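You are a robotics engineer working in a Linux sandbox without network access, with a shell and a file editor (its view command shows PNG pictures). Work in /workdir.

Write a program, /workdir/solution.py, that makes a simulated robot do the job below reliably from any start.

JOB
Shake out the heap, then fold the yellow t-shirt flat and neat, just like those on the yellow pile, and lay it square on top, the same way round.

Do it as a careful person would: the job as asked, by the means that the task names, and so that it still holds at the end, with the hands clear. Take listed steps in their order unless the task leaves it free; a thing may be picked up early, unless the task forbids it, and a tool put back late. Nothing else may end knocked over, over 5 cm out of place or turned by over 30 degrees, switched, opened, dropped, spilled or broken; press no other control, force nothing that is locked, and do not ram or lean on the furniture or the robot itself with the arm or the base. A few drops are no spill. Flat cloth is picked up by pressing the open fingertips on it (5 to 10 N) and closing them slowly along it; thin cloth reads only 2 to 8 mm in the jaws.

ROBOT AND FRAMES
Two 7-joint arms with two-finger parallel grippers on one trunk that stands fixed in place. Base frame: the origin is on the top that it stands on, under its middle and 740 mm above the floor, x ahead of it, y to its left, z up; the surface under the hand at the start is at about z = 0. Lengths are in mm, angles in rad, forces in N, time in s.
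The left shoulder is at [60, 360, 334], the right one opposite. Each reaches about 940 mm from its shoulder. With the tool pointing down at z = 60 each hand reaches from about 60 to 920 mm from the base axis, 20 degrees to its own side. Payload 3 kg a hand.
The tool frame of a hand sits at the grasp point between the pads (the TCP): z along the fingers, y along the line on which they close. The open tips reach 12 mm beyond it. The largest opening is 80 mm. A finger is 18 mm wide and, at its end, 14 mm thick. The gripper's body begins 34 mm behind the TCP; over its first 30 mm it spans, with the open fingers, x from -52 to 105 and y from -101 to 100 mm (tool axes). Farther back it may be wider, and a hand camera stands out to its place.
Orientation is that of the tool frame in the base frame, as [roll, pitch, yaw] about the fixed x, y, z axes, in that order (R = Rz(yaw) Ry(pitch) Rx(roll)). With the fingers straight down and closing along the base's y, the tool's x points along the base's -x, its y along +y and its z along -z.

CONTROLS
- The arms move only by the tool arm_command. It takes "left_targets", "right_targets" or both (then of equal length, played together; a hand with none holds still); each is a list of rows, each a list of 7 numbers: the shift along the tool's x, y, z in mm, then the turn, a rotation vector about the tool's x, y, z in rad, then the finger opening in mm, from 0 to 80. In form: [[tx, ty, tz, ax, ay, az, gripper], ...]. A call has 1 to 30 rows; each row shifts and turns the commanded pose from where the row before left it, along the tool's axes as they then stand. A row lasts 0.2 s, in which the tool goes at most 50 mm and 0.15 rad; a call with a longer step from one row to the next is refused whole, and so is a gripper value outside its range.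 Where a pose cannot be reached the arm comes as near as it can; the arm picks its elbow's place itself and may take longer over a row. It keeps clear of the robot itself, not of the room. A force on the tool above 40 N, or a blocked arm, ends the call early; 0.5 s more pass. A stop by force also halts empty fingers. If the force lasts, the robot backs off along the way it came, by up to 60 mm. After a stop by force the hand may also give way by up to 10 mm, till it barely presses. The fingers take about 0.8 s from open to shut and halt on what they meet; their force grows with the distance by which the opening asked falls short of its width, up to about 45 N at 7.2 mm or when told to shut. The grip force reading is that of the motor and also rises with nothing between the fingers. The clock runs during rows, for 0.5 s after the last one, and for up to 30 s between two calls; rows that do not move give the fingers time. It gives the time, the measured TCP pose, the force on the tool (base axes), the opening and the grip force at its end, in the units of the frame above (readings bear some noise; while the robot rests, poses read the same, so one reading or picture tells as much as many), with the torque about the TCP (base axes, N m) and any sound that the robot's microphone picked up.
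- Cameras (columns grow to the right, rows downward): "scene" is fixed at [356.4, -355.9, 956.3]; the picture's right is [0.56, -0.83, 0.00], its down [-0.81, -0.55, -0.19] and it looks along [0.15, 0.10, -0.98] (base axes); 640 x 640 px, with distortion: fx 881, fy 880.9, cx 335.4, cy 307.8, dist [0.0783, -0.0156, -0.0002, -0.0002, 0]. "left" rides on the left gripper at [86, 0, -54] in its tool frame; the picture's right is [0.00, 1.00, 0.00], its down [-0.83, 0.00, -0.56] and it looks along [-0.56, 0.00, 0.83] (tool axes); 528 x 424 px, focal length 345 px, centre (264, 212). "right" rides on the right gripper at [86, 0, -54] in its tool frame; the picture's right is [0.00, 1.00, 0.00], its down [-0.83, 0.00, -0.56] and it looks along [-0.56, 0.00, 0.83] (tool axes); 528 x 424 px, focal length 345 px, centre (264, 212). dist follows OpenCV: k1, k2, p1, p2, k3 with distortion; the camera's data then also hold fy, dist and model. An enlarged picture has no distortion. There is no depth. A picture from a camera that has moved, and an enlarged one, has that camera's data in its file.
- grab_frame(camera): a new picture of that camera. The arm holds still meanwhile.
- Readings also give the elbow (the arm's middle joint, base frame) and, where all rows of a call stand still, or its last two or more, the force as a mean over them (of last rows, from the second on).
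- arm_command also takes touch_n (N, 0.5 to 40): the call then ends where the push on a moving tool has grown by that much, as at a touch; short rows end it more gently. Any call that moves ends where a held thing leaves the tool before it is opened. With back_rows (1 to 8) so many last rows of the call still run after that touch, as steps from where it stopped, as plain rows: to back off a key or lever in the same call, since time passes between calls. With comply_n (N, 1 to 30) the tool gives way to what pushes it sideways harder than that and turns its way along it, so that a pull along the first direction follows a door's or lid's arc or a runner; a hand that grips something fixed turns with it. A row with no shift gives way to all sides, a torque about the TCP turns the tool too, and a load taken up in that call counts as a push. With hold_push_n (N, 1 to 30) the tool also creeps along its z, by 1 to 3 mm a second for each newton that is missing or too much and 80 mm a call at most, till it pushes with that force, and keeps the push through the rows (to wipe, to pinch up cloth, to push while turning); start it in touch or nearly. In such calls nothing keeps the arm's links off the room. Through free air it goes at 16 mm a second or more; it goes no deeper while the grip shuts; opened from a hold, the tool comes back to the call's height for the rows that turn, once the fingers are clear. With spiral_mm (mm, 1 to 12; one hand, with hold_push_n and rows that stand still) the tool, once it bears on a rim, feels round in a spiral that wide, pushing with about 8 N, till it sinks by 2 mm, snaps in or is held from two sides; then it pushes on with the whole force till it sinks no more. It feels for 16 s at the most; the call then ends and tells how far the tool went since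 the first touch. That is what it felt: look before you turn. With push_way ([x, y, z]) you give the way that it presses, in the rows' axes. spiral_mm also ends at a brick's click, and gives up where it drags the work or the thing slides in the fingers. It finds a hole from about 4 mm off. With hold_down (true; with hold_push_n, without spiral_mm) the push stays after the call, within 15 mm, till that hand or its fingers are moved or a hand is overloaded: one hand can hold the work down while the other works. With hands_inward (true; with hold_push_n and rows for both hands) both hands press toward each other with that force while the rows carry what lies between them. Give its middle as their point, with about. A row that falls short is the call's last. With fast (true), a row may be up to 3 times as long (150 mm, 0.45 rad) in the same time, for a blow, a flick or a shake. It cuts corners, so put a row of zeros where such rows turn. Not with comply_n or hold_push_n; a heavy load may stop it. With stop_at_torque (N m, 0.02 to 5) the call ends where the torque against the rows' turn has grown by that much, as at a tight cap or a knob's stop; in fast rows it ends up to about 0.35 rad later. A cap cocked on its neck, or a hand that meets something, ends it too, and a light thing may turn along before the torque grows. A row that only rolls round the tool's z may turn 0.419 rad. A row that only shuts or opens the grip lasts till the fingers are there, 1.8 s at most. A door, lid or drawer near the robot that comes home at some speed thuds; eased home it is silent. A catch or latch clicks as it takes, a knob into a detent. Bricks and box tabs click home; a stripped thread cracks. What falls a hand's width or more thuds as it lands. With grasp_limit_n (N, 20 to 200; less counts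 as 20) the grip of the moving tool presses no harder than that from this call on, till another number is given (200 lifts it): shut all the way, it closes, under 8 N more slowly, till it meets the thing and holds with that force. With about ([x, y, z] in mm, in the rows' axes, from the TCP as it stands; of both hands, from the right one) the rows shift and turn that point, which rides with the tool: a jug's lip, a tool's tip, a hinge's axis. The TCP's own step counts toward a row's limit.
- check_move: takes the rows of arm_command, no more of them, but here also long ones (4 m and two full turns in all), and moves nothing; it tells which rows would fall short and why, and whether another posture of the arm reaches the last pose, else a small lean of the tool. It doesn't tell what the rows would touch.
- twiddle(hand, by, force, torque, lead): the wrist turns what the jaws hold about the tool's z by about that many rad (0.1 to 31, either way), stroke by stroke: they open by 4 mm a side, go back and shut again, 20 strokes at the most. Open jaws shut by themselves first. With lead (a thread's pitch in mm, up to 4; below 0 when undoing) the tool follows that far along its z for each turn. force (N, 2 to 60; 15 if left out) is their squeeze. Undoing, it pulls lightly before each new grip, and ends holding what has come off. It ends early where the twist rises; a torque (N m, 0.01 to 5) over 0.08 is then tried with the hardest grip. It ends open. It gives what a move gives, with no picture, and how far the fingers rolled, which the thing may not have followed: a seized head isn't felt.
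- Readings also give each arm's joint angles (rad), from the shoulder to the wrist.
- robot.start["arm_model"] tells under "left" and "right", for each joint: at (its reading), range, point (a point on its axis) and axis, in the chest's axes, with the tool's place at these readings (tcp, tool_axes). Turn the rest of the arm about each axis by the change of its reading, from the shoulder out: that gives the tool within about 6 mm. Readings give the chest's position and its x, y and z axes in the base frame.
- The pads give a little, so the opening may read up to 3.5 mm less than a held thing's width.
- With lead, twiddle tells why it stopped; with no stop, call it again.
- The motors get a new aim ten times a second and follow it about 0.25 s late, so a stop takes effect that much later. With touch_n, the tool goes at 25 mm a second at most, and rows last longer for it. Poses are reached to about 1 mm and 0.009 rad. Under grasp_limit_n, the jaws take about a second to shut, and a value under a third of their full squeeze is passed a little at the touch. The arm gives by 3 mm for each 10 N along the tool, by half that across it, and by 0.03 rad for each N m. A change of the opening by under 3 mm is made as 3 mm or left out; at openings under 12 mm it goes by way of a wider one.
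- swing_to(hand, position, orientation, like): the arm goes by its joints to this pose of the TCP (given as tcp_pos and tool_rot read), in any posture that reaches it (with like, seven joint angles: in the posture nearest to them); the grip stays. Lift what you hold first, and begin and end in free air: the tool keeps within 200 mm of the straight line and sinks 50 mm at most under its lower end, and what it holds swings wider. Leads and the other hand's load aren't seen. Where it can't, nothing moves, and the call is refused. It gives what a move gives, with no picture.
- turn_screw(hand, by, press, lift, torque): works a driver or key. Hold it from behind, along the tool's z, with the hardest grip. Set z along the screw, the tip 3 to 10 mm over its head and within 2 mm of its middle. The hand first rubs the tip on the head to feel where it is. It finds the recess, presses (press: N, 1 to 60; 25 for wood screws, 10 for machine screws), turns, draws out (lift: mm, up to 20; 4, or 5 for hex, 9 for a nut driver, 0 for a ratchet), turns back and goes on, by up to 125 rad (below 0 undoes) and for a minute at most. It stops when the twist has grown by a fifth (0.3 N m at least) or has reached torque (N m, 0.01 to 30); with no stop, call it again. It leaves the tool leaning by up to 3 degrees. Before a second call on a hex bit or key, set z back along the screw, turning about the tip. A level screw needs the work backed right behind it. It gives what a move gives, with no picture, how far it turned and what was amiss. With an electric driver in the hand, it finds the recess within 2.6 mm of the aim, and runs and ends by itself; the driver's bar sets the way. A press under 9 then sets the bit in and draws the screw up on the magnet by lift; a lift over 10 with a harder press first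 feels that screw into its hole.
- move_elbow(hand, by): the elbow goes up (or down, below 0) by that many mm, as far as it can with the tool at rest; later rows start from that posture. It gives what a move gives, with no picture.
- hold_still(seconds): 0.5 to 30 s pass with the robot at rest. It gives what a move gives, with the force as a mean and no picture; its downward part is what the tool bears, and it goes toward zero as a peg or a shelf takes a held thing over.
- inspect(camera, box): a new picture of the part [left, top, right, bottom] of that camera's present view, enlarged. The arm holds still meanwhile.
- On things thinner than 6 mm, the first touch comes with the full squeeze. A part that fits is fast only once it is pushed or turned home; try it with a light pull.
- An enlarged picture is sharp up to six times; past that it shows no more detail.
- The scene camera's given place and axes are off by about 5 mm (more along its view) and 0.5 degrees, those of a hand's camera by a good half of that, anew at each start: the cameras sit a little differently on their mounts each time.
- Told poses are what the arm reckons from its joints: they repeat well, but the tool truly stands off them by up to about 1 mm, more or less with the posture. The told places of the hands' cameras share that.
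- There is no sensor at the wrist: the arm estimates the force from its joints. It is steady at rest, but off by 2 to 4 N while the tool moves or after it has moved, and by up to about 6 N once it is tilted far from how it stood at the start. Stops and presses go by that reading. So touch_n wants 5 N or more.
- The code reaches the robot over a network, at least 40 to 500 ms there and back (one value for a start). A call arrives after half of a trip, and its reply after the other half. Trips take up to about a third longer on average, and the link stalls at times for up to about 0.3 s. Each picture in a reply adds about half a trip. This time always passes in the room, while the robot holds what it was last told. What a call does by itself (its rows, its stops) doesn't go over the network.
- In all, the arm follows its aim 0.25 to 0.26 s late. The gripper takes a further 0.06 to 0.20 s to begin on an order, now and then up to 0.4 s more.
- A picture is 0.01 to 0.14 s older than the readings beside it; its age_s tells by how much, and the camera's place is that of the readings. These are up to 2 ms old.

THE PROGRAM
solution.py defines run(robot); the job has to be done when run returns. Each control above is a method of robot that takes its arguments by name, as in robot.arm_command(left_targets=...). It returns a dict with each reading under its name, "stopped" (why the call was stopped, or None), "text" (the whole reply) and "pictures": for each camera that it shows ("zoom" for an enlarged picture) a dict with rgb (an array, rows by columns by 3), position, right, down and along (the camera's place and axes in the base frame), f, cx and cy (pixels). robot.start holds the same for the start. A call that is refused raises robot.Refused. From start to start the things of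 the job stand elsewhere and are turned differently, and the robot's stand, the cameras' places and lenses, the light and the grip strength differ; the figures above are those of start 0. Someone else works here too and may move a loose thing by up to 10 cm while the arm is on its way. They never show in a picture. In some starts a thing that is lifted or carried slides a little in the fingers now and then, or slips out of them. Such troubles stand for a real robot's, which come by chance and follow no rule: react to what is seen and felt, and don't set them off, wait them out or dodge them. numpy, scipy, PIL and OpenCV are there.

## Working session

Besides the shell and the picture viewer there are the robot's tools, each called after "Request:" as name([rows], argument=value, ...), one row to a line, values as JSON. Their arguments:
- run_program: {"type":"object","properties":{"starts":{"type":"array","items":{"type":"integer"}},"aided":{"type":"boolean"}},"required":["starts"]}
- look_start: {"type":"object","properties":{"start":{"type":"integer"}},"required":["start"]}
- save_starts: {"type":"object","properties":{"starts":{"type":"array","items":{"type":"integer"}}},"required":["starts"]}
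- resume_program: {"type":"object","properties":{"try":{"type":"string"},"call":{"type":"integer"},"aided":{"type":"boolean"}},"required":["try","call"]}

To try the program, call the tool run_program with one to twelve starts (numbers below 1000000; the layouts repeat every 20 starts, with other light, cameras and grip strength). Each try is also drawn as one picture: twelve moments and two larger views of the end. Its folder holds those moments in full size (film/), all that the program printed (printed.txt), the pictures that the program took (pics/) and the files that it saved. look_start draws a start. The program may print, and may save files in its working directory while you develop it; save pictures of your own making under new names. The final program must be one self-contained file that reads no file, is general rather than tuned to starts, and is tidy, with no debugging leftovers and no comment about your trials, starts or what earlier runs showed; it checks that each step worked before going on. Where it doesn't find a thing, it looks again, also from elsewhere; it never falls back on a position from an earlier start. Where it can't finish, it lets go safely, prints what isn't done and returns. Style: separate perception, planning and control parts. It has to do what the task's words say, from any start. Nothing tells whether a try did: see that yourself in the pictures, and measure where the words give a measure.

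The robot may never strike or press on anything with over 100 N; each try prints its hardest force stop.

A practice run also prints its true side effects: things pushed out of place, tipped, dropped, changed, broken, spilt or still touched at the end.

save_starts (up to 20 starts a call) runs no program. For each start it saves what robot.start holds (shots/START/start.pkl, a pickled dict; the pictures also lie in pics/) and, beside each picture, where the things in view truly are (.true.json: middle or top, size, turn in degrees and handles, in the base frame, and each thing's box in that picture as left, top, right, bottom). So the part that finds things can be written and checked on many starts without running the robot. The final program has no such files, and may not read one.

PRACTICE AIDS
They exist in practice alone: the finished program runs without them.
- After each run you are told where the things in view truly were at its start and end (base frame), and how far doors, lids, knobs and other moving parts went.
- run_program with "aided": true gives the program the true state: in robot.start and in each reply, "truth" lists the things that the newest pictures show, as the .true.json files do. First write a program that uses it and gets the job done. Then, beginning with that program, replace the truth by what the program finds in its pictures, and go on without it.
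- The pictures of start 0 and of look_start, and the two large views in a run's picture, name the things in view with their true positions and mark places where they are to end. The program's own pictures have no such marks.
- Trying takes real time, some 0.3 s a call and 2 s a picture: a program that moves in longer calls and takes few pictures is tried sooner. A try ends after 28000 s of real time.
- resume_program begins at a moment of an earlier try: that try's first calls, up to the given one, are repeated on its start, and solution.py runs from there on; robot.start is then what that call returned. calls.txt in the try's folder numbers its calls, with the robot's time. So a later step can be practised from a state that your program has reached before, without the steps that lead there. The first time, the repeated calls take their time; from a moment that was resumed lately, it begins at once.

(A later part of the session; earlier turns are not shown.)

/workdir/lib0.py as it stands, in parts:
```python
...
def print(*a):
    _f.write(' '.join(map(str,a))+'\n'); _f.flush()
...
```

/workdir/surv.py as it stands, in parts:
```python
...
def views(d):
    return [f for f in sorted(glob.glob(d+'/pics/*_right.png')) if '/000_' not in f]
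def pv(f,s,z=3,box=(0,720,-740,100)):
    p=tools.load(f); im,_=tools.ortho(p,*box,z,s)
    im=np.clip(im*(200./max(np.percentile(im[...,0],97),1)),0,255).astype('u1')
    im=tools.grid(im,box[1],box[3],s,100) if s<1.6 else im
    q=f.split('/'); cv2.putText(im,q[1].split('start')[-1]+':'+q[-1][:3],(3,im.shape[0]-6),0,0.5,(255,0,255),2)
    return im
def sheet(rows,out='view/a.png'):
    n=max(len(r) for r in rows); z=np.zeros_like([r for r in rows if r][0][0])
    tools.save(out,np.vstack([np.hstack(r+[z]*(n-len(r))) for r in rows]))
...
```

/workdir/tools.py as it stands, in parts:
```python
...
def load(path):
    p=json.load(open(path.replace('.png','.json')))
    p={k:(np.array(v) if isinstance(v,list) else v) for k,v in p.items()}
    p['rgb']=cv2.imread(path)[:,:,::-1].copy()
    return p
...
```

```bash
cd /workdir; cat src/b_see.py src/b2_shirt.py src/c_plan.py; cat surv.py
```

```text
# ---------------------------------------------------------------- perception

MAP_X, MAP_Y = (-60, 760), (-780, 160)


def project(picture, points):
    d = np.asarray(points, float) - picture["position"]
    depth = np.maximum(d @ picture["along"], 1e-6)
    return (picture["cx"] + picture["f"] * (d @ picture["right"]) / depth,
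            picture["cy"] + picture["f"] * (d @ picture["down"]) / depth)


def plan_view(picture, z):
    """The picture laid out on the plane at height z: one pixel a millimetre, column = x, row = y."""
    x, y = np.meshgrid(np.arange(*MAP_X), np.arange(*MAP_Y))
    u, v = project(picture, np.dstack([x, y, np.full(x.shape, z)]))
    return cv2.remap(np.ascontiguousarray(picture["rgb"]), u.astype("f4"), v.astype("f4"), cv2.INTER_LINEAR)


MAP_ORIGIN = np.array([MAP_X[0], MAP_Y[0]], float)


def disc(radius):
    return cv2.getStructuringElement(cv2.MORPH_ELLIPSE, (2 * radius + 1, 2 * radius + 1))


def yellow(rgb):
    r, g, b = cv2.split(cv2.GaussianBlur(rgb, (0, 0), 0.8).astype("f4") + 1)
    return ((np.minimum(r, g) - b) / np.maximum(r, g) > 0.3) & (r > 0.9 * g) & (g > 18)


def red(rgb):
    r, g, b = cv2.split(cv2.GaussianBlur(rgb, (0, 0), 1.0).astype("f4") + 1)
    return (r > 1.7 * g) & (r > 1.7 * b) & (r > 35)


class Patch:
    """A connected piece of yellow cloth in a plan view."""

    def __init__(self, contour, view):
        self.outline = contour[:, 0] + MAP_ORIGIN
        self.mask = np.zeros(view.shape[:2], "u1")
        cv2.drawContours(self.mask, [contour], 0, 1, -1)
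        self.area = float(self.mask.sum())
        self.centre = np.argwhere(self.mask).mean(0)[::-1] + MAP_ORIGIN
        self.view = view
        tangent = np.roll(self.outline, 7, 0) - np.roll(self.outline, -7, 0)
        self.rim = self.outline[::3]
        self.normals = (tangent[:, ::-1] * [1, -1] / np.maximum(np.linalg.norm(tangent, axis=1), 1)[:, None])[::3]

    def inward(self, point, radius=40):
        """The direction from an outline point into the cloth."""
        inside = np.argwhere(self.mask)[:, ::-1] + MAP_ORIGIN - point
        return unit(inside[np.linalg.norm(inside, axis=1) < radius].mean(0))

    def fill(self, point, radius=40):
        inside = np.argwhere(self.mask)[:, ::-1] + MAP_ORIGIN - point
        return (np.linalg.norm(inside, axis=1) < radius).sum() / (np.pi * radius ** 2)

    def farthest_from(self, point):
        return self.outline[np.linalg.norm(self.outline - point, axis=1).argmax()]

    def extreme(self, way):
        return self.outline[(self.outline @ way).argmax()]


def cloth_patches(picture, z=4.0, without=None):
    view = plan_view(picture, z)
    mask = (yellow(view) | red(view)).astype("u1")
    if without is not None:
        mask[without > 0] = 0
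    mask = cv2.morphologyEx(cv2.morphologyEx(mask, cv2.MORPH_CLOSE, disc(2)), cv2.MORPH_OPEN, disc(3))
    contours, _ = cv2.findContours(mask, cv2.RETR_EXTERNAL, cv2.CHAIN_APPROX_NONE)
    return [Patch(c, view) for c in contours if cv2.contourArea(c) > 12000]


class Pile:
    def __init__(self, patch, top):
        (x, y), size, angle = cv2.minAreaRect(patch.outline.astype("f4"))
        self.centre, self.top = np.array([x, y]), top
        self.size = np.sort(size)
        self.heading = wrap(angle + (0 if size[0] > size[1] else 90), 180)
        self.outline = cv2.convexHull(patch.outline.astype("f4"))[:, 0]

    def box(self):
        low, high = self.outline.min(0) - 12, self.outline.max(0) + 12
        return low[0], high[0], low[1], high[1], self.top

    def hides(self, picture, z):
        """What the pile covers of that picture's plan view at height z."""
        eye = picture["position"]
        shadow = [eye[:2] + (self.outline - eye[:2]) * (eye[2] - z) / (eye[2] - h) for h in (0, self.top)]
        mask = np.zeros((MAP_Y[1] - MAP_Y[0], MAP_X[1] - MAP_X[0]), "u1")
        cv2.fillConvexPoly(mask, cv2.convexHull((np.vstack(shadow) - MAP_ORIGIN).astype("i4")), 1)
        return cv2.dilate(mask, disc(7))


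def find_pile(picture):
    patches = cloth_patches(picture, 40.0)
    return Pile(max(patches, key=lambda p: (red(p.view) & (p.mask > 0)).sum()), 42.0)


def polyline(corners, step):
    """Evenly spaced points along a line of corners, and the normals to its right."""
    points, normals = [], []
    for a, b in zip(corners[:-1], corners[1:]):
        count = max(1, round(np.linalg.norm(b - a) / step))
        points += [a + (b - a) * (k + 0.5) / count for k in range(count)]
        normals += [-left_of(unit(b - a))] * count
    return np.array(points), np.array(normals)


def turning(degrees):
    return np.column_stack([direction(degrees), direction(degrees + 90)])


class Pattern:
    """The flat shirt: first coordinate from the hem toward the collar, second across."""
    HEM, ARMPIT, CUFF, TIP, NECK = (np.array(p, float) for p in ((0, 150), (233, 152), (220, 192), (309, 247), (405, 50)))
    HALF = np.array([(0, 0), HEM, ARMPIT, CUFF, TIP, NECK, (394, 25), (392, 0)])
    CORNERS = np.vstack([HALF * [1, -1], HALF[-2::-1]])
    POINTS, NORMALS = polyline(CORNERS, 6)


class Shirt:
    """The pattern laid over a patch of cloth."""

    def __init__(self, patch, origin, angle):
        self.patch, self.origin, self.angle = patch, np.array(origin, float), float(angle)

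    def place(self, local):
        return np.asarray(local, float) @ turning(self.angle).T + self.origin

    def local(self, points):
        return (np.asarray(points, float) - self.origin) @ turning(self.angle)

    def gaps(self):
        """For each pattern point, the nearest outline point that faces the same way, and how far off it is."""
        points, normals = self.place(Pattern.POINTS), Pattern.NORMALS @ turning(self.angle).T
        distance = np.linalg.norm(points[:, None] - self.patch.rim, axis=2) + 1000 * (normals @ self.patch.normals.T < 0.8)
        nearest = distance.argmin(1)
        return self.patch.rim[nearest], distance.min(1)

    def settle(self):
        for tolerance in (16, 12, 10, 8, 7, 7):
            points, normals = self.place(Pattern.POINTS), Pattern.NORMALS @ turning(self.angle).T
            targets, gap = self.gaps()
            weight = np.exp(-0.5 * (gap / tolerance) ** 2)
            pivot = self.place((200, 0))
            lever = ((points - pivot) * normals[:, ::-1] * [1, -1]).sum(1) / 200
            a = np.column_stack([normals, lever])
            step = np.linalg.solve((a.T * weight) @ a + np.eye(3), (a.T * weight) @ ((targets - points) * normals).sum(1))
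            self.angle += np.degrees(step[2] / 200)
            self.origin = pivot + step[:2] - 200 * direction(self.angle)
        self.fit = np.exp(-0.5 * (self.gaps()[1] / 9) ** 2)
        return self


def match_shirts(patch):
    """Ways in which the pattern fits the patch's outline, the best first."""
    peaks = []
    for angle in range(0, 360, 5):
        points, normals = Pattern.POINTS @ turning(angle).T, Pattern.NORMALS @ turning(angle).T
        i, j = np.nonzero(normals @ patch.normals.T > 0.95)
        votes, *edges = np.histogram2d(*(patch.rim[j] - points[i] - patch.centre).T, bins=150, range=[(-450, 450)] * 2)
        votes = cv2.GaussianBlur(votes, (0, 0), 1.2)
        for k in np.argwhere((votes == cv2.dilate(votes, disc(5))) & (votes > 0.6 * votes.max())):
            peaks.append((votes[tuple(k)], patch.centre - 447 + 6 * k, angle))
    peaks.sort(key=lambda peak: -peak[0])
    shirts = []
    for _, origin, angle in peaks:
        if all(np.linalg.norm(origin - s.origin) > 45 or abs(wrap(angle - s.angle)) > 12 for s in shirts):
            shirts.append(Shirt(patch, origin, angle).settle())
        if len(shirts) == 25:
            break
    return sorted(shirts, key=lambda s: -s.fit.sum())


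# ---------------------------------------------------------------- planning

SURVEY = pose((430, -240), 500, 0, 34)
PARK = pose((400, 300), 420, -30)
# What stands round the free part of the table: x from, x to, y from, y to, height.
SURROUNDINGS = np.array([(740, 900, -900, 400, 900), (528, 740, -175, 250, 40), (542, 740, -175, 250, 80),
                         (557, 740, -175, 250, 130), (575, 740, -175, 250, 270), (105, 370, 28, 260, 28),
                         (-100, 95, 45, 260, 110), (-60, 55, -55, 55, 900), (450, 640, -740, -525, 52),
                         (-60, 135, -440, -280, 400)], float)
HAND_POINTS = np.array([(x, y, z) for z in (-34, -80) for x, y in
                        ((105, 25), (105, -25), (32, 100), (32, -100), (-32, 100), (-32, -100), (-52, 0), (0, 50), (0, -50))], float)
HAND_BALLS = np.array([(0, 0, -207, 48), (0, 0, -160, 46), (0, 0, -115, 44), (0, -68, -66, 33), (0, 0, -66, 40),
                       (0, 68, -66, 33), (82, 0, -56, 26)], float)
TRAVEL_HEIGHT = 300.0


def wrist_centre(hand, p):
    fingers = tool_axes(p)[:, 2]
    flange = p[:3] - 207 * fingers
    out = at(unit((flange - SHOULDER[hand])[:2]), 0)
    return flange - 88 * unit(out - (out @ fingers) * fingers)


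def in_reach(hand, p):
    return 245 < np.linalg.norm(wrist_centre(hand, p) - SHOULDER[hand]) < 695


def arm_balls(hand, p):
    """Balls (x, y, z, radius) that stand for the arm with its elbow up."""
    shoulder, wrist = SHOULDER[hand], wrist_centre(hand, p)
    span, way = np.linalg.norm(wrist - shoulder), unit(wrist - shoulder)
    part = np.clip((326 ** 2 - 393 ** 2 + span ** 2) / (2 * span), -326, 326)
    elbow = shoulder + part * way + np.sqrt(326 ** 2 - part ** 2) * unit([0, 0, 1] - way[2] * way)
    side = 70 * at(left_of(unit(way[:2])), 0)
    links = np.vstack([np.linspace(shoulder - side, shoulder + side, 3), np.linspace(shoulder, elbow, 5)[1:],
                       np.linspace(elbow, wrist, 7)[1:]])
    radii = [62] * 7 + [60, 58, 56, 54, 52, 52]
    return np.vstack([np.column_stack([links, radii]),
                      np.column_stack([p[:3] + HAND_BALLS[:, :3] @ tool_axes(p).T, HAND_BALLS[:, 3]])])


def arm_gap(left, right):
    a, b = arm_balls("left", left), arm_balls("right", right)
    return (np.linalg.norm(a[:, None, :3] - b[:, :3], axis=2) - a[:, None, 3] - b[:, 3]).min()


class Planner:
    """Chooses hand poses that the arms reach and that keep clear of the room and of each other."""

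    def __init__(self):
        self.pile = None

    def clearance(self, p):
        x, y, z = (p[:3] + HAND_POINTS @ tool_axes(p).T).T
        boxes = np.vstack([SURROUNDINGS] + ([self.pile.box()] if self.pile else [])).T[:, :, None]
        return min(z.min(), np.max([boxes[0] - x, x - boxes[1], boxes[2] - y, y - boxes[3], z - boxes[4]], axis=0).min())

    def usable(self, hand, p):
        return in_reach(hand, p) and self.clearance(p) > 3

    def choose(self, options):
        """Of (cost, pose) options by hand, the cheapest usable ones with room between the arms; and their cost."""
        good = {h: list(islice((o for o in sorted(listed, key=lambda o: o[0]) if self.usable(h, o[1])), 30 if len(options) > 1 else 1))
                for h, listed in options.items()}
        for choice in sorted(product(*good.values()), key=lambda c: sum(cost for cost, _ in c)):
            poses = {h: p for h, (_, p) in zip(good, choice)}
            if len(poses) == 1 or arm_gap(poses["left"], poses["right"]) > 18:
                return poses, sum(cost for cost, _ in choice)
        raise Setback("no way to reach %s" % {h: listed[0][1][:3].round().tolist() for h, listed in options.items()})

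    def leg(self, left=None, right=None, **options):
        """A leg to these poses, the hands leant no more than is needed."""
        leans = [(a, b) for a in range(-56, 57, 7) for b in range(-56, 57, 7) if np.hypot(a, b) < 60]
        wanted = {h: p for h, p in zip(HANDS, (left, right)) if p is not None}
        poses, _ = self.choose({h: [(a * a + b * b, p + [0, 0, 0, 0, a, b]) for a, b in leans] for h, p in wanted.items()})
        return dict(poses, **options)

    def pinches(self, wishes):
        """Grips for wishes (point, heading to close along, liked yaw or None) by hand; and their cost."""
        options = {h: [] for h in wishes}
        for hand, (point, closing, liked) in wishes.items():
            bearing = heading(point - SHOULDER[hand][:2])
            for swerve, half_turn, pitch in product(range(-75, 91, 15), (0, 180), range(-30, 41, 10)):
                yaw = bearing + wrap(closing - 90 + swerve + half_turn - bearing)
                if abs(yaw - bearing) < 153:
                    p = pose(point + direction(yaw) * 8 * np.sin(np.radians(pitch)), 0, yaw, pitch)
                    cost = abs(swerve) + 0.6 * abs(pitch) + 0.3 * abs(yaw - (bearing if liked is None else liked))
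                    options[hand].append((cost, moved(p, z=table_height(p) + 2)))
        return self.choose(options)

    def column(self, poses, heights, **options):
        """Legs straight above or below these poses."""
        return [self.leg(**{h: moved(p, z=z - p[2]) for h, p in poses.items()}, **options) for z in heights]

    def route(self, now, goals, **options):
        """Legs that take empty hands up, round their shoulders and to these poses, which lie high."""
        legs = []
        low = {h: now[h] for h in goals if now[h][2] < TRAVEL_HEIGHT - 20}
        if low:
            legs += self.column(low, [z for z in (200, TRAVEL_HEIGHT) if z > max(p[2] for p in low.values())], speed=550)
        now = dict(now, **{h: legs[-1][h] for h in low})
        polar = {h: np.array([[heading(p[:2] - SHOULDER[h][:2]), np.linalg.norm(p[:2] - SHOULDER[h][:2])]
                              for p in (now[h], goals[h])]) for h in goals}
        count = 1 + int(max(abs(b[0] - a[0]) for a, b in polar.values()) / 30)
        for share in np.arange(1, count) / count:
            between = {h: now[h] + share * (goals[h] - now[h]) for h in goals}
            for h, (a, b) in polar.items():
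                bearing, radius = a + share * (b - a)
                between[h][:2] = SHOULDER[h][:2] + radius * direction(bearing)
            legs.append(self.leg(**between, speed=600, **options))
        return legs + [dict(goals, speed=600, **options)]

    def swing(self, start, goal, **options):
        """Legs that take two hands from one pair of poses to another, turning about their middle."""
        lines = [(pair["left"] - pair["right"])[:2] for pair in (start, goal)]
        axes = [90 + wrap(heading(line) - 90) for line in lines]
        count = 1 + int(abs(axes[1] - axes[0]) / 25)
        legs = []
        for share in np.arange(1, count + 1) / count:
            left, right = (start[h] + share * (goal[h] - start[h]) for h in HANDS)
            half = direction(np.interp(share, (0, 1), axes)) * np.interp(share, (0, 1), np.linalg.norm(lines, axis=1)) / 2
            middle = (left[:2] + right[:2]) / 2
            left[:2], right[:2] = middle + half, middle - half
            legs.append(self.leg(left, right, **options))
        return legs
"""montage of plan views of the right camera's pictures: surv.py run cols scale last starts..."""
import sys,glob,numpy as np,cv2,tools
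def views(d):
    return [f for f in sorted(glob.glob(d+'/pics/*_right.png')) if '/000_' not in f]
def pv(f,s,z=3,box=(0,720,-740,100)):
    p=tools.load(f); im,_=tools.ortho(p,*box,z,s)
    im=np.clip(im*(200./max(np.percentile(im[...,0],97),1)),0,255).astype('u1')
    im=tools.grid(im,box[1],box[3],s,100) if s<1.6 else im
    q=f.split('/'); cv2.putText(im,q[1].split('start')[-1]+':'+q[-1][:3],(3,im.shape[0]-6),0,0.5,(255,0,255),2)
    return im
def sheet(rows,out='view/a.png'):
    n=max(len(r) for r in rows); z=np.zeros_like([r for r in rows if r][0][0])
    tools.save(out,np.vstack([np.hstack(r+[z]*(n-len(r))) for r in rows]))
if __name__=='__main__':
    run,s,first=sys.argv[1],float(sys.argv[2]),int(sys.argv[3])
    sheet([[pv(f,s) for f in [g for g in views(f'runs/{run}_start{k}') if tools.load(g)['along'][2]<-0.95][first:]] for k in sys.argv[4:]])
```

```bash
cd /workdir; for s in 12 13 15 5; do echo == $s; grep -v '^ #' runs/009_start$s/log.txt | cut -c1-260; done
```

```text
== 12
variant 1
pile [183 -586] 12.80 [178 219]
look heap area 26572
grips {right:[406 -363 14.30 0.15 0.00 0.00]}
look cone area 50646
length 408 [575 -454] [310 -144]
grips {right:[323 -159 14.30 -51 0.00 0.00]}
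look cone area 53171
length 400 [581 -451] [377 -107]
grips {right:[394 -118 14.30 -33 0.00 0.00]}
look cone area 53888
length 468 [580 -446] [293 -76]
grips {left:[311 -85 14.30 -27 0.00 0.00] right:[572 -428 14.30 -67 0.00 0.00]}
look diag area 54413
third [431 -141] [[179 -5.00] [338 -452]] 286
grips {left:[413 -146 14.30 -196 0.00 0.00] right:[198 -15.59 14.30 -31 0.00 0.00]}
SETBACK the left hand fell short
look heap area 54393
grips {right:[193 -16.48 14.30 -7.13 0.00 0.00]}
look cone area 58788
length 464 [582 -452] [315 -72]
grips {left:[324 -90 14.30 -63 0.00 0.00] right:[572 -435 14.30 -59 0.00 0.00]}
look diag area 90411
third [517 -32] [[175 2.00] [351 -439]] 344
grips {left:[498 -41 16.64 -4.79 -20 0.00] right:[189 -15.17 14.30 -4.79 0.00 0.00]}
side {left:-70 right:0.00} 305
look side area 75301
fit [416 -371] 120 490 0.56 face up False
grips {left:[463 4.56 14.30 -22 0.00 0.00] right:[505 -283 14.30 98 0.00 0.00]}
side {left:45 right:0.00} 290
look side area 96023
fit [431 -413] 121 749 0.77 face up False
near edge [71 76 79 77 70]
grips {left:[461 -44 16.64 -34 -20 0.00] right:[523 -348 14.30 101 0.00 0.00]}
arc [[[-14.18 0.00] [0.00 0.00]] [[-8.36 0.00] [0.00 0.00]] [[-2.55 0.00] [0.00 0.00]] [[0.00 0.00] [0.00 0.00]] [[0.00 0.00] [0.00 0.00]] [[0.00 0.00] [0.00 0.00]] [[0.00 0.00] [0.00 0.00]] [[0.00 0.00] [0.00 0.00]]]
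look strip area 66367
strip [[-102 57] [-100 65] [-94 73] [-96 74] [-100 68]] -13.44 414
grips {left:[500 -362 17.21 89 40 0.00] right:[401 -422 15.68 29 -10.00 0.00]}
SETBACK the left hand fell short
== 13
variant 0
pile [181 -577] 6.75 [179 219]
look heap area 26651
grips {right:[404 -357 14.30 0.71 0.00 0.00]}
look cone area 40757
length 419 [577 -441] [313 -116]
grips {right:[320 -135 14.30 111 0.00 0.00]}
look cone area 47382
length 433 [572 -444] [290 -116]
grips {right:[302 -132 14.30 128 0.00 0.00]}
look cone area 66887
length 493 [578 -433] [261 -55]
grips {left:[269 -73 14.30 -68 0.00 0.00] right:[558 -422 16.64 -29 -20 0.00]}
look diag area 85200
third [482 -22] [[189 23] [354 -442]] 296
grips {left:[465 -35 17.15 -188 30 0.00] right:[198 2.95 14.30 -23 0.00 0.00]}
SETBACK the left hand fell short
look heap area 85260
grips {right:[197 4.74 14.30 114 0.00 0.00]}
look cone area 70651
length 483 [564 -437] [209 -109]
grips {left:[224 -123 14.30 -43 0.00 0.00] right:[549 -424 14.30 -41 0.00 0.00]}
look diag area 93390
third [553 -225] [[175 18.00] [316 -454]] 330
grips {left:[531 -224 16.64 -166 20 0.00] right:[320 -430 16.64 44 20 0.00]}
side {left:-30 right:0.00} 301
look side area 90586
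fit [454 -367] 127 550 0.58 face up False
grips {left:[464 -19.30 15.68 -29 -10.00 0.00] right:[539 -280 14.30 106 0.00 0.00]}
side {left:45 right:0.00} 285
look side area 98546
fit [461 -353] 128 603 0.60 face up False
near edge [119 117 112 103 89]
grips {left:[406 -0.05 14.30 -62 0.00 0.00] right:[549 -272 14.30 118 0.00 0.00]}
arc [[[0.00 0.00] [0.00 0.00]] [[0.00 0.00] [0.00 0.00]] [[0.00 0.00] [0.00 0.00]] [[0.00 0.00] [0.00 0.00]] [[0.00 0.00] [0.00 0.00]] [[0.00 0.00] [0.00 0.00]] [[0.00 0.00] [0.00 0.00]] [[0.00 0.00] [0.00 0.00]]]
look strip area 68437
strip [[-93 112] [-92 110] [-84 105] [-77 97] [-73 84]] -14.45 388
grips {left:[510 -312 16.64 -102 -20 0.00] right:[382 -398 14.30 33 0.00 0.00]}
arc [[[-14.18 0.00] [0.00 7.00]] [[-8.36 0.00] [7.00 14.00]] [[-9.55 0.00] [21 7.00]] [[-14.00 -7.00] [28 7.00]] [[-14.00 -7.00] [28 7.00]] [[-14.00 -7.00] [21 -14.00]] [[-7.00 0.00] [14.00 -21]] [[-7.00 0.00] [14.00 -14.00]]]
look packet area 38330
pile [181 -577] 6.75 [179 218]
packet 208 212 edge to back 185
grips {right:[247 -85 14.30 203 0.00 0.00]}
lay [[-83 0.00 -70] [-83 0.00 -80] [-83 0.00 -80] [-83 0.00 -80] [-83 0.00 -76] [-83 0.00 -58] [-83 0.00 -45] [-83 0.00 -43]] [100 34 34 33 33 28 5.54 12.77]
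== 15
variant 1
pile [159 -598] -4.09 [179 218]
look heap area 29247
grips {right:[407 -308 14.30 -5.30 0.00 0.00]}
look cone area 55566
length 495 [570 -446] [191 -128]
grips {left:[209 -137 14.30 -26 0.00 0.00] right:[556 -430 15.68 -47 -10.00 0.00]}
look diag area 92702
third [505 -24] [[180 21] [338 -456]] 328
grips {left:[487 -37 17.21 -187 40 0.00] right:[191 1.81 14.30 -7.48 0.00 0.00]}
SETBACK the left hand fell short
look heap area 92642
grips {right:[190 3.23 14.30 117 0.00 0.00]}
look cone area 53531
length 503 [578 -450] [295 -34]
grips {left:[301 -53 14.30 -71 0.00 0.00] right:[557 -440 16.64 -25 -20 0.00]}
look diag area 94900
third [562 -250] [[175 28] [338 -475]] 317
grips {left:[542 -248 15.68 -151 10.00 0.00] right:[333 -452 16.64 44 20 0.00]}
side {left:-15.00 right:0.00} 296
look side area 82606
fit [399 -369] 115 574 0.69 face up False
grips {left:[483 -12.84 14.30 -9.34 0.00 0.00] right:[511 -293 14.30 96 0.00 0.00]}
side {left:45 right:0.00} 285
look side area 82217
fit [438 -372] 129 512 0.52 face up False
near edge [91 84 79 73 75]
grips {left:[435 -22 15.68 -69 -10.00 0.00] right:[523 -256 14.30 111 0.00 0.00]}
arc [[[-7.09 0.00] [0.00 0.00]] [[-4.18 0.00] [0.00 0.00]] [[-1.27 0.00] [0.00 0.00]] [[0.00 0.00] [0.00 0.00]] [[0.00 0.00] [0.00 0.00]] [[0.00 0.00] [0.00 0.00]] [[0.00 0.00] [0.00 0.00]] [[0.00 0.00] [0.00 0.00]]]
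SETBACK the left hand fell short
== 5
variant 0
pile [246 -592] -0.66 [183 221]
look heap area 29622
grips {right:[407 -348 14.30 -27 0.00 0.00]}
look cone area 55579
length 507 [581 -443] [278 -37]
grips {left:[288 -54 14.30 -60 0.00 0.00] right:[562 -431 16.64 -32 -20 0.00]}
look diag area 89107
third [499 -44] [[172 30] [355 -452]] 335
grips {left:[478 -53 17.21 -192 40 0.00] right:[180 9.60 14.30 3.06 0.00 0.00]}
SETBACK the left hand fell short
look heap area 88962
grips {right:[179 10.72 14.30 114 0.00 0.00]}
look cone area 61311
length 521 [557 -447] [178 -90]
grips {left:[197 -96 14.30 -17.58 0.00 0.00] right:[542 -431 15.68 -47 -10.00 0.00]}
look diag area 90046
third [527 -186] [[223 44] [340 -475]] 344
grips {left:[508 -191 16.64 -93 20 0.00] right:[334 -452 16.64 57 20 0.00]}
side {left:30 right:0.00} 305
look side area 92036
fit [431 -355] 128 611 0.67 face up False
grips {left:[422 4.95 14.30 -70 0.00 0.00] right:[522 -277 14.30 110 0.00 0.00]}
side {left:-0.00 right:0.00} 299
look side area 95304
fit [450 -381] 122 686 0.71 face up False
near edge [101 96 94 90 91]
grips {left:[470 -15.27 16.64 -29 -20 0.00] right:[553 -297 14.30 106 0.00 0.00]}
arc [[[-14.18 0.00] [0.00 0.00]] [[-8.36 0.00] [0.00 0.00]] [[-2.55 0.00] [0.00 0.00]] [[0.00 0.00] [0.00 0.00]] [[0.00 0.00] [0.00 0.00]] [[0.00 0.00] [0.00 0.00]] [[0.00 0.00] [0.00 0.00]] [[0.00 0.00] [0.00 0.00]]]
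look strip area 62956
strip [[-90 91] [-89 89] [-82 92] [-70 91] [-63 101]] -8.09 372
grips {left:[507 -335 16.64 -77 -20 0.00] right:[385 -404 15.68 28 -10.00 0.00]}
SETBACK no way to reach {'left': [414.0, -186.0, 146.0], 'right': [295.0, -262.0, 140.0]}
```

```bash
cd /workdir; for s in 14 16 17 18 19 1 7 10; do echo == $s; grep -v '^ #' runs/009_start$s/log.txt | grep -v '^arc\|^pile\|^variant'| cut -c1-200; done; python surv.py 009 0.33 0 12 13 15 5 10 1
```

```text
== 14
look heap area 26787
grips {right:[401 -361 14.30 1.59 0.00 0.00]}
look cone area 44443
length 408 [577 -441] [319 -125]
grips {right:[325 -144 14.30 108 0.00 0.00]}
look cone area 43033
length 502 [571 -441] [245 -59]
grips {left:[256 -76 14.30 -58 0.00 0.00] right:[553 -427 16.64 -37 -20 0.00]}
look diag area 86438
third [479 -16.00] [[187 29] [351 -449]] 295
grips {left:[463 -30 16.64 -188 20 0.00] right:[193 7.92 14.30 -23 0.00 0.00]}
SETBACK stopped in row 15 (right hand): the force on the tool passed its limit at 40 N (the readings are from after the stop); t
look heap area 86491
grips {right:[193 9.83 14.30 107 0.00 0.00]}
look cone area 52111
length 517 [555 -458] [250 -41]
grips {left:[267 -52 14.30 -32 0.00 0.00] right:[539 -442 16.64 -45 -20 0.00]}
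SETBACK stopped in row 2 (right hand): the force on the tool passed its limit at 40 N (the readings are from after the stop); th
== 16
look heap area 27262
grips {right:[407 -365 14.30 1.97 0.00 0.00]}
look cone area 40795
length 395 [575 -444] [298 -162]
grips {right:[312 -177 14.30 -47 0.00 0.00]}
look cone area 51152
length 385 [614 -442] [425 -107]
grips {right:[438 -122 14.30 -51 0.00 0.00]}
look cone area 57146
length 447 [592 -444] [364 -60]
grips {left:[373 -78 14.30 -65 0.00 0.00] right:[576 -429 15.68 -44 -10.00 0.00]}
look diag area 52843
third [453 -244] [[183 6.00] [341 -425]] 213
SETBACK no side
look heap area 52784
grips {right:[433 -246 14.30 1.73 0.00 0.00]}
look cone area 64063
length 481 [577 -446] [334 -31]
grips {left:[345 -47 14.30 -55 0.00 0.00] right:[560 -431 16.64 -43 -20 0.00]}
SETBACK the left hand fell short
EXC ^^^^^^^^^^^^^^^^^^^^^^^^^^^^^^^
                     self.plan.leg(**{h: moved(p, z=100) for h, p in here.items()}))
                     ^^^^^^^^^^^^^^^^^^^^^^^^^^^^^^^^^^^^^^^^^^^^^^^^^^^^^^^^^^^^^^^
  File "solution.py", line 116, in follow
    self._play({h: track[h][first:first + 31] for h in hands}, {h: grips[h][first:first + 30] for h in hands})
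    ~~~~~~~~~~^^^^^^^^^^^^^^^^^^^^^^^^^^^^^^^^^^^^^^^^^^^^^^^^^^^^^^^^^^^^^^^^^^^^^^^^^^^^^^^^^^^^^^^^^^^^^^^^
  File "solution.py", line 133, in _play
    raise Setback("the %s hand fell short" % h)
<run_path>.Setback: the left hand fell short

== 17
look heap area 30130
grips {right:[407 -305 14.30 5.89 0.00 0.00]}
look cone area 64469
length 495 [577 -451] [309 -35]
grips {left:[319 -52 14.30 -61 0.00 0.00] right:[557 -439 16.64 -31 -20 0.00]}
look diag area 94306
third [498 -33] [[173 24] [336 -459]] 330
grips {left:[476 -42 17.21 -189 40 0.00] right:[187 6.66 14.30 -24 0.00 0.00]}
SETBACK stopped in row 8 (left hand): the arm was blocked (arm near the other arm); the commanded pose is now the measured one
look heap area 94244
grips {right:[185 8.41 14.30 129 0.00 0.00]}
SETBACK stopped in row 13 (right hand): the force on the tool passed its limit at 40 N (the readings are from after the stop); t
== 18
look heap area 30206
grips {right:[417 -299 14.30 32 0.00 0.00]}
look cone area 62416
length 500 [579 -446] [289 -39]
grips {left:[298 -57 14.30 -65 0.00 0.00] right:[561 -432 16.64 -37 -20 0.00]}
look diag area 87971
third [495 -27] [[197 19.00] [352 -447]] 302
grips {left:[475 -37 17.15 -188 30 0.00] right:[208 -0.01 14.30 -7.84 0.00 0.00]}
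SETBACK the left hand fell short
look heap area 88041
grips {right:[348 -428 15.68 -77 10.00 0.00]}
look cone area 65888
length 482 [571 -452] [209 -134]
grips {left:[226 -144 14.30 -30 0.00 0.00] right:[554 -437 16.64 -40 -20 0.00]}
look diag area 85956
third [494 -23] [[183 13.00] [349 -450]] 313
grips {left:[475 -34 17.15 -186 30 0.00] right:[197 -3.73 14.30 -6.15 0.00 0.00]}
side {left:0.00 right:0.00} 285
SETBACK the left hand fell short
EXC ^^^^^^^^^^^^^^^^^^^^^^^^^^^^^^^
                     self.plan.leg(**{h: moved(p, z=100) for h, p in here.items()}))
                     ^^^^^^^^^^^^^^^^^^^^^^^^^^^^^^^^^^^^^^^^^^^^^^^^^^^^^^^^^^^^^^^
  File "solution.py", line 116, in follow
    self._play({h: track[h][first:first + 31] for h in hands}, {h: grips[h][first:first + 30] for h in hands})
    ~~~~~~~~~~^^^^^^^^^^^^^^^^^^^^^^^^^^^^^^^^^^^^^^^^^^^^^^^^^^^^^^^^^^^^^^^^^^^^^^^^^^^^^^^^^^^^^^^^^^^^^^^^
  File "solution.py", line 133, in _play
    raise Setback("the %s hand fell short" % h)
<run_path>.Setback: the left hand fell short

== 19
look heap area 26706
grips {right:[406 -367 14.30 1.81 0.00 0.00]}
look cone area 44577
length 413 [580 -446] [305 -138]
grips {right:[313 -156 14.30 115 0.00 0.00]}
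look cone area 53839
length 443 [587 -451] [239 -177]
grips {right:[260 -188 17.15 -28 30 0.00]}
look cone area 49988
length 434 [590 -458] [376 -80]
grips {left:[387 -97 14.30 -57 0.00 0.00] right:[578 -440 15.68 -57 -10.00 0.00]}
SETBACK the left hand fell short
look heap area 49974
grips {right:[570 -445 16.64 46 20 0.00]}
look cone area 48340
length 426 [594 -456] [378 -89]
grips {right:[389 -106 14.30 123 0.00 0.00]}
look cone area 56603
length 501 [584 -466] [343 -27]
grips {left:[356 -42 14.30 -50 0.00 0.00] right:[571 -447 16.64 -56 -20 0.00]}
SETBACK the left hand fell short
== 1
look heap area 28334
grips {right:[407 -353 14.30 -30 0.00 0.00]}
look cone area 55693
length 468 [572 -457] [305 -73]
grips {left:[318 -88 14.30 -49 0.00 0.00] right:[564 -439 14.30 -67 0.00 0.00]}
look diag area 77152
third [503 -58] [[180 7.00] [340 -441]] 329
grips {left:[485 -71 17.21 -192 40 0.00] right:[194 -10.16 14.30 -11.76 0.00 0.00]}
SETBACK stopped in row 8 (left hand): the arm was blocked (arm near the other arm); the commanded pose is now the measured one
look heap area 77118
grips {right:[192 -9.86 14.30 128 0.00 0.00]}
look cone area 56930
length 492 [567 -451] [204 -119]
grips {left:[221 -129 14.30 -31 0.00 0.00] right:[548 -439 16.64 -31 -20 0.00]}
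look diag area 90172
third [520 -172] [[170 21] [334 -455]] 339
grips {left:[501 -183 17.15 -110 30 0.00] right:[328 -432 16.64 55 20 0.00]}
side {left:15.00 right:0.00} 305
look side area 76790
fit [452 -347] 137 480 0.47 face up False
grips {left:[401 -28 14.30 -59 0.00 0.00] right:[525 -236 14.30 106 0.00 0.00]}
side {left:0.00 right:-15.00} 285
look side area 70564
fit [452 -381] 138 347 0.37 face up False
near edge [93 77 69 35 -11.61]
grips {left:[334 -59 14.30 -48 0.00 0.00] right:[527 -273 14.30 132 0.00 0.00]}
look strip area 64354
strip [[-126 78] [-136 69] [-139 63] [-163 35] [-157 1.84]] -5.65 351
grips {left:[495 -306 16.64 -113 -20 0.00] right:[379 -395 14.30 37 0.00 0.00]}
look packet area 41777
packet 226 255 edge to back 225
grips {right:[235 -136 15.68 198 -10.00 0.00]}
SETBACK the right hand fell short
EXC ^^^^^^^^^^^^^^^^^^^^^^^^^^^^^^^
                     self.plan.leg(**{h: moved(p, z=100) for h, p in here.items()}))
                     ^^^^^^^^^^^^^^^^^^^^^^^^^^^^^^^^^^^^^^^^^^^^^^^^^^^^^^^^^^^^^^^
  File "solution.py", line 116, in follow
    self._play({h: track[h][first:first + 31] for h in hands}, {h: grips[h][first:first + 30] for h in hands})
    ~~~~~~~~~~^^^^^^^^^^^^^^^^^^^^^^^^^^^^^^^^^^^^^^^^^^^^^^^^^^^^^^^^^^^^^^^^^^^^^^^^^^^^^^^^^^^^^^^^^^^^^^^^
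  File "solution.py", line 133, in _play
    raise Setback("the %s hand fell short" % h)
<run_path>.Setback: the left hand fell short

== 7
look heap area 30969
grips {right:[409 -295 14.30 31 0.00 0.00]}
look cone area 51747
length 445 [572 -448] [283 -109]
grips {right:[295 -125 14.30 126 0.00 0.00]}
look cone area 72460
length 500 [567 -443] [171 -137]
grips {left:[189 -146 14.30 -28 0.00 0.00] right:[554 -428 14.30 -49 0.00 0.00]}
look diag area 87469
third [524 -171] [[173 20] [338 -453]] 338
grips {left:[504 -180 17.15 -109 30 0.00] right:[338 -429 16.64 56 20 0.00]}
SETBACK the left hand fell short
look heap area 87482
grips {right:[186 4.28 14.30 133 0.00 0.00]}
SETBACK stopped in row 1 (right hand): the force on the tool passed its limit at 40 N (the readings are from after the stop); th
== 10
look heap area 31213
grips {right:[410 -299 14.30 32 0.00 0.00]}
look cone area 59149
length 449 [576 -443] [319 -75]
grips {right:[326 -94 14.30 109 0.00 0.00]}
look cone area 70092
length 477 [572 -441] [194 -150]
grips {left:[210 -162 14.30 -37 0.00 0.00] right:[553 -428 16.64 -35 -20 0.00]}
SETBACK the left hand fell short
look heap area 70119
grips {right:[553 -428 16.64 -34 -20 0.00]}
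look cone area 60105
length 476 [568 -445] [213 -128]
grips {left:[229 -141 14.30 -39 0.00 0.00] right:[550 -431 16.64 -39 -20 0.00]}
look diag area 85170
third [515 -157] [[179 11.00] [344 -439]] 330
grips {left:[495 -161 17.15 -107 30 0.00] right:[334 -418 16.64 58 20 0.00]}
side {left:15.00 right:-0.00} 305
look side area 100132
fit [447 -374] 122 666 0.70 face up False
grips {left:[451 -18.64 14.30 -26 0.00 0.00] right:[547 -295 14.30 109 0.00 0.00]}
side {left:45 right:0.00} 293
look side area 84037
fit [436 -354] 135 528 0.53 face up False
near edge [104 90 72 53 32]
grips {left:[348 -20 14.30 -52 0.00 0.00] right:[520 -245 15.68 113 -10.00 0.00]}
look strip area 58781
strip [[-98 86] [-94 74] [-101 62] [-113 47] [-101 28]] -11.94 380
grips {left:[472 -290 14.30 -131 0.00 0.00] right:[382 -393 14.30 49 0.00 0.00]}
SETBACK the left hand fell shortbash:  2910 Killed                     python surv.py 009 0.33 0 12 13 15 5 10 1
```

View /workdir/view/a.png

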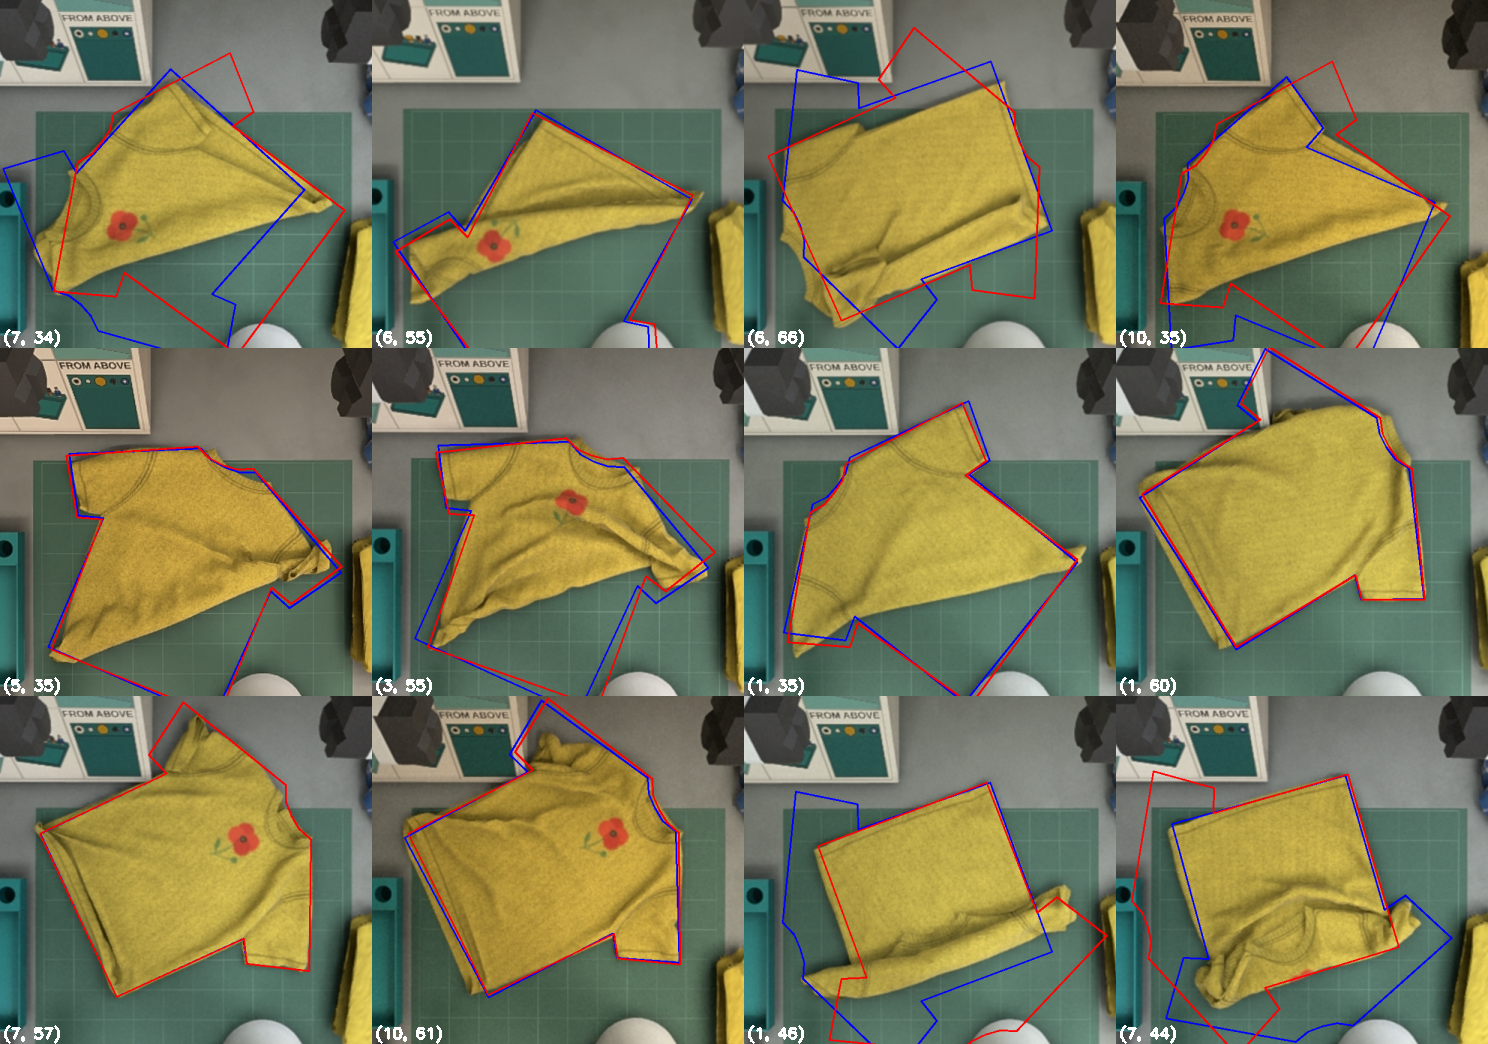

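```bash
cd /workdir; cat tools.py; python - <<'E'
import surv,tools
rows=[]
for k in (12,13,15,5,10,1):
    v=[g for g in surv.views(f'runs/009_start{k}')]
    print(k,[(g[-13:-10],round(tools.load(g)['along'][2],2)) for g in v])
E
```

```text
import pickle,cv2,json,numpy as np
def load(path):
    p=json.load(open(path.replace('.png','.json')))
    p={k:(np.array(v) if isinstance(v,list) else v) for k,v in p.items()}
    p['rgb']=cv2.imread(path)[:,:,::-1].copy()
    return p
def project(p,P):
    d=np.asarray(P,float)-p['position']
    z=d@p['along']; x=d@p['right']/z; y=d@p['down']/z
    if 'dist' in p:
        k1,k2,p1,p2,k3=p['dist']; r2=x*x+y*y
        s=1+k1*r2+k2*r2*r2+k3*r2**3
        x,y=x*s+2*p1*x*y+p2*(r2+2*x*x), y*s+p1*(r2+2*y*y)+2*p2*x*y
        z=np.where(r2>1,-1,z)
    return p['cx']+p['f']*x, p['cy']+p.get('fy',p['f'])*y, z
def ortho(p,x0=-100,x1=800,y0=-850,y1=450,z=0,s=1.0):
    xs=np.arange(x1,x0,-s); ys=np.arange(y1,y0,-s)
    X,Y=np.meshgrid(xs,ys,indexing='ij')
    u,v,d=project(p,np.dstack([X,Y,np.full_like(X,z)]))
    h,w=p['rgb'].shape[:2]
    ok=(d>0)&(u>=0)&(u<w-1)&(v>=0)&(v<h-1)
    im=cv2.remap(p['rgb'],u.astype('f4'),v.astype('f4'),cv2.INTER_LINEAR)
    im[~ok]=0
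    return im,ok
def grid(im,x1=800,y1=450,s=1.0,step=100):
    im=im.copy();h,w=im.shape[:2]
    for x in range(-1000,1500,step):
        r=int((x1-x)/s)
        if 0<=r<h: cv2.line(im,(0,r),(w,r),(255,255,255),1) if False else None; cv2.putText(im,str(x),(2,r+4),0,0.45,(255,80,80),1)
        for y in range(-1500,1500,step):
            c=int((y1-y)/s)
            if 0<=r<h and 0<=c<w: cv2.drawMarker(im,(c,r),(255,80,80),cv2.MARKER_CROSS,7,1)
    for y in range(-1500,1500,step):
        c=int((y1-y)/s)
        if 0<=c<w: cv2.putText(im,str(y),(c-15,12),0,0.45,(255,80,80),1)
    return im
def save(n,im): cv2.imwrite(n,im[:,:,::-1])
12 [('003', np.float64(-1.0)), ('006', np.float64(-1.0)), ('016', np.float64(-1.0)), ('027', np.float64(-1.0)), ('038', np.float64(-1.0)), ('049', np.float64(-1.0)), ('054', np.float64(-1.0)), ('065', np.float64(-1.0)), ('075', np.float64(-1.0)), ('085', np.float64(-0.82)), ('090', np.float64(-1.0)), ('098', np.float64(-0.82)), ('103', np.float64(-1.0)), ('111', np.float64(-1.0))]
13 [('003', np.float64(-1.0)), ('006', np.float64(-1.0)), ('016', np.float64(-1.0)), ('027', np.float64(-1.0)), ('038', np.float64(-1.0)), ('050', np.float64(-1.0)), ('055', np.float64(-1.0)), ('066', np.float64(-1.0)), ('078', np.float64(-1.0)), ('088', np.float64(-0.82)), ('093', np.float64(-1.0)), ('101', np.float64(-0.82)), ('106', np.float64(-1.0)), ('114', np.float64(-1.0)), ('123', np.float64(-1.0)), ('125', np.float64(-1.0)), ('132', np.float64(-0.72)), ('135', np.float64(-0.6)), ('138', np.float64(-1.0)), ('140', np.float64(-0.99))]
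15 [('003', np.float64(-1.0)), ('006', np.float64(-1.0)), ('017', np.float64(-1.0)), ('029', np.float64(-1.0)), ('034', np.float64(-1.0)), ('045', np.float64(-1.0)), ('057', np.float64(-1.0)), ('067', np.float64(-0.83)), ('072', np.float64(-1.0)), ('081', np.float64(-0.83)), ('086', np.float64(-1.0))]
5 [('003', np.float64(-1.0)), ('006', np.float64(-1.0)), ('017', np.float64(-1.0)), ('028', np.float64(-1.0)), ('034', np.float64(-1.0)), ('045', np.float64(-1.0)), ('056', np.float64(-1.0)), ('067', np.float64(-0.83)), ('072', np.float64(-1.0)), ('081', np.float64(-0.83)), ('086', np.float64(-1.0)), ('094', np.float64(-1.0))]
10 [('003', np.float64(-1.0)), ('006', np.float64(-1.0)), ('017', np.float64(-1.0)), ('028', np.float64(-1.0)), ('033', np.float64(-1.0)), ('044', np.float64(-1.0)), ('056', np.float64(-1.0)), ('066', np.float64(-0.83)), ('071', np.float64(-1.0)), ('080', np.float64(-0.83)), ('085', np.float64(-1.0)), ('093', np.float64(-1.0))]
1 [('003', np.float64(-1.0)), ('006', np.float64(-1.0)), ('016', np.float64(-1.0)), ('027', np.float64(-1.0)), ('032', np.float64(-1.0)), ('044', np.float64(-1.0)), ('056', np.float64(-1.0)), ('066', np.float64(-0.83)), ('071', np.float64(-1.0)), ('080', np.float64(-0.83)), ('085', np.float64(-1.0)), ('093', np.float64(-1.0)), ('102', np.float64(-1.0)), ('104', np.float64(-1.0))]
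```

```bash
cd /workdir; python - <<'E'
import surv,tools
rows=[]
S={12:(65,75,90,103,111),13:(78,93,106,114,123),15:(45,57,72,86),5:(45,56,72,86,94),10:(44,56,71,85,93)}
for k,v in S.items():
    rows.append([surv.pv(f'runs/009_start{k}/pics/{n:03d}_right.png',2.0,box=(60,680,-600,100)) for n in v])
surv.sheet(rows)
E
```

```text
(no output)
```

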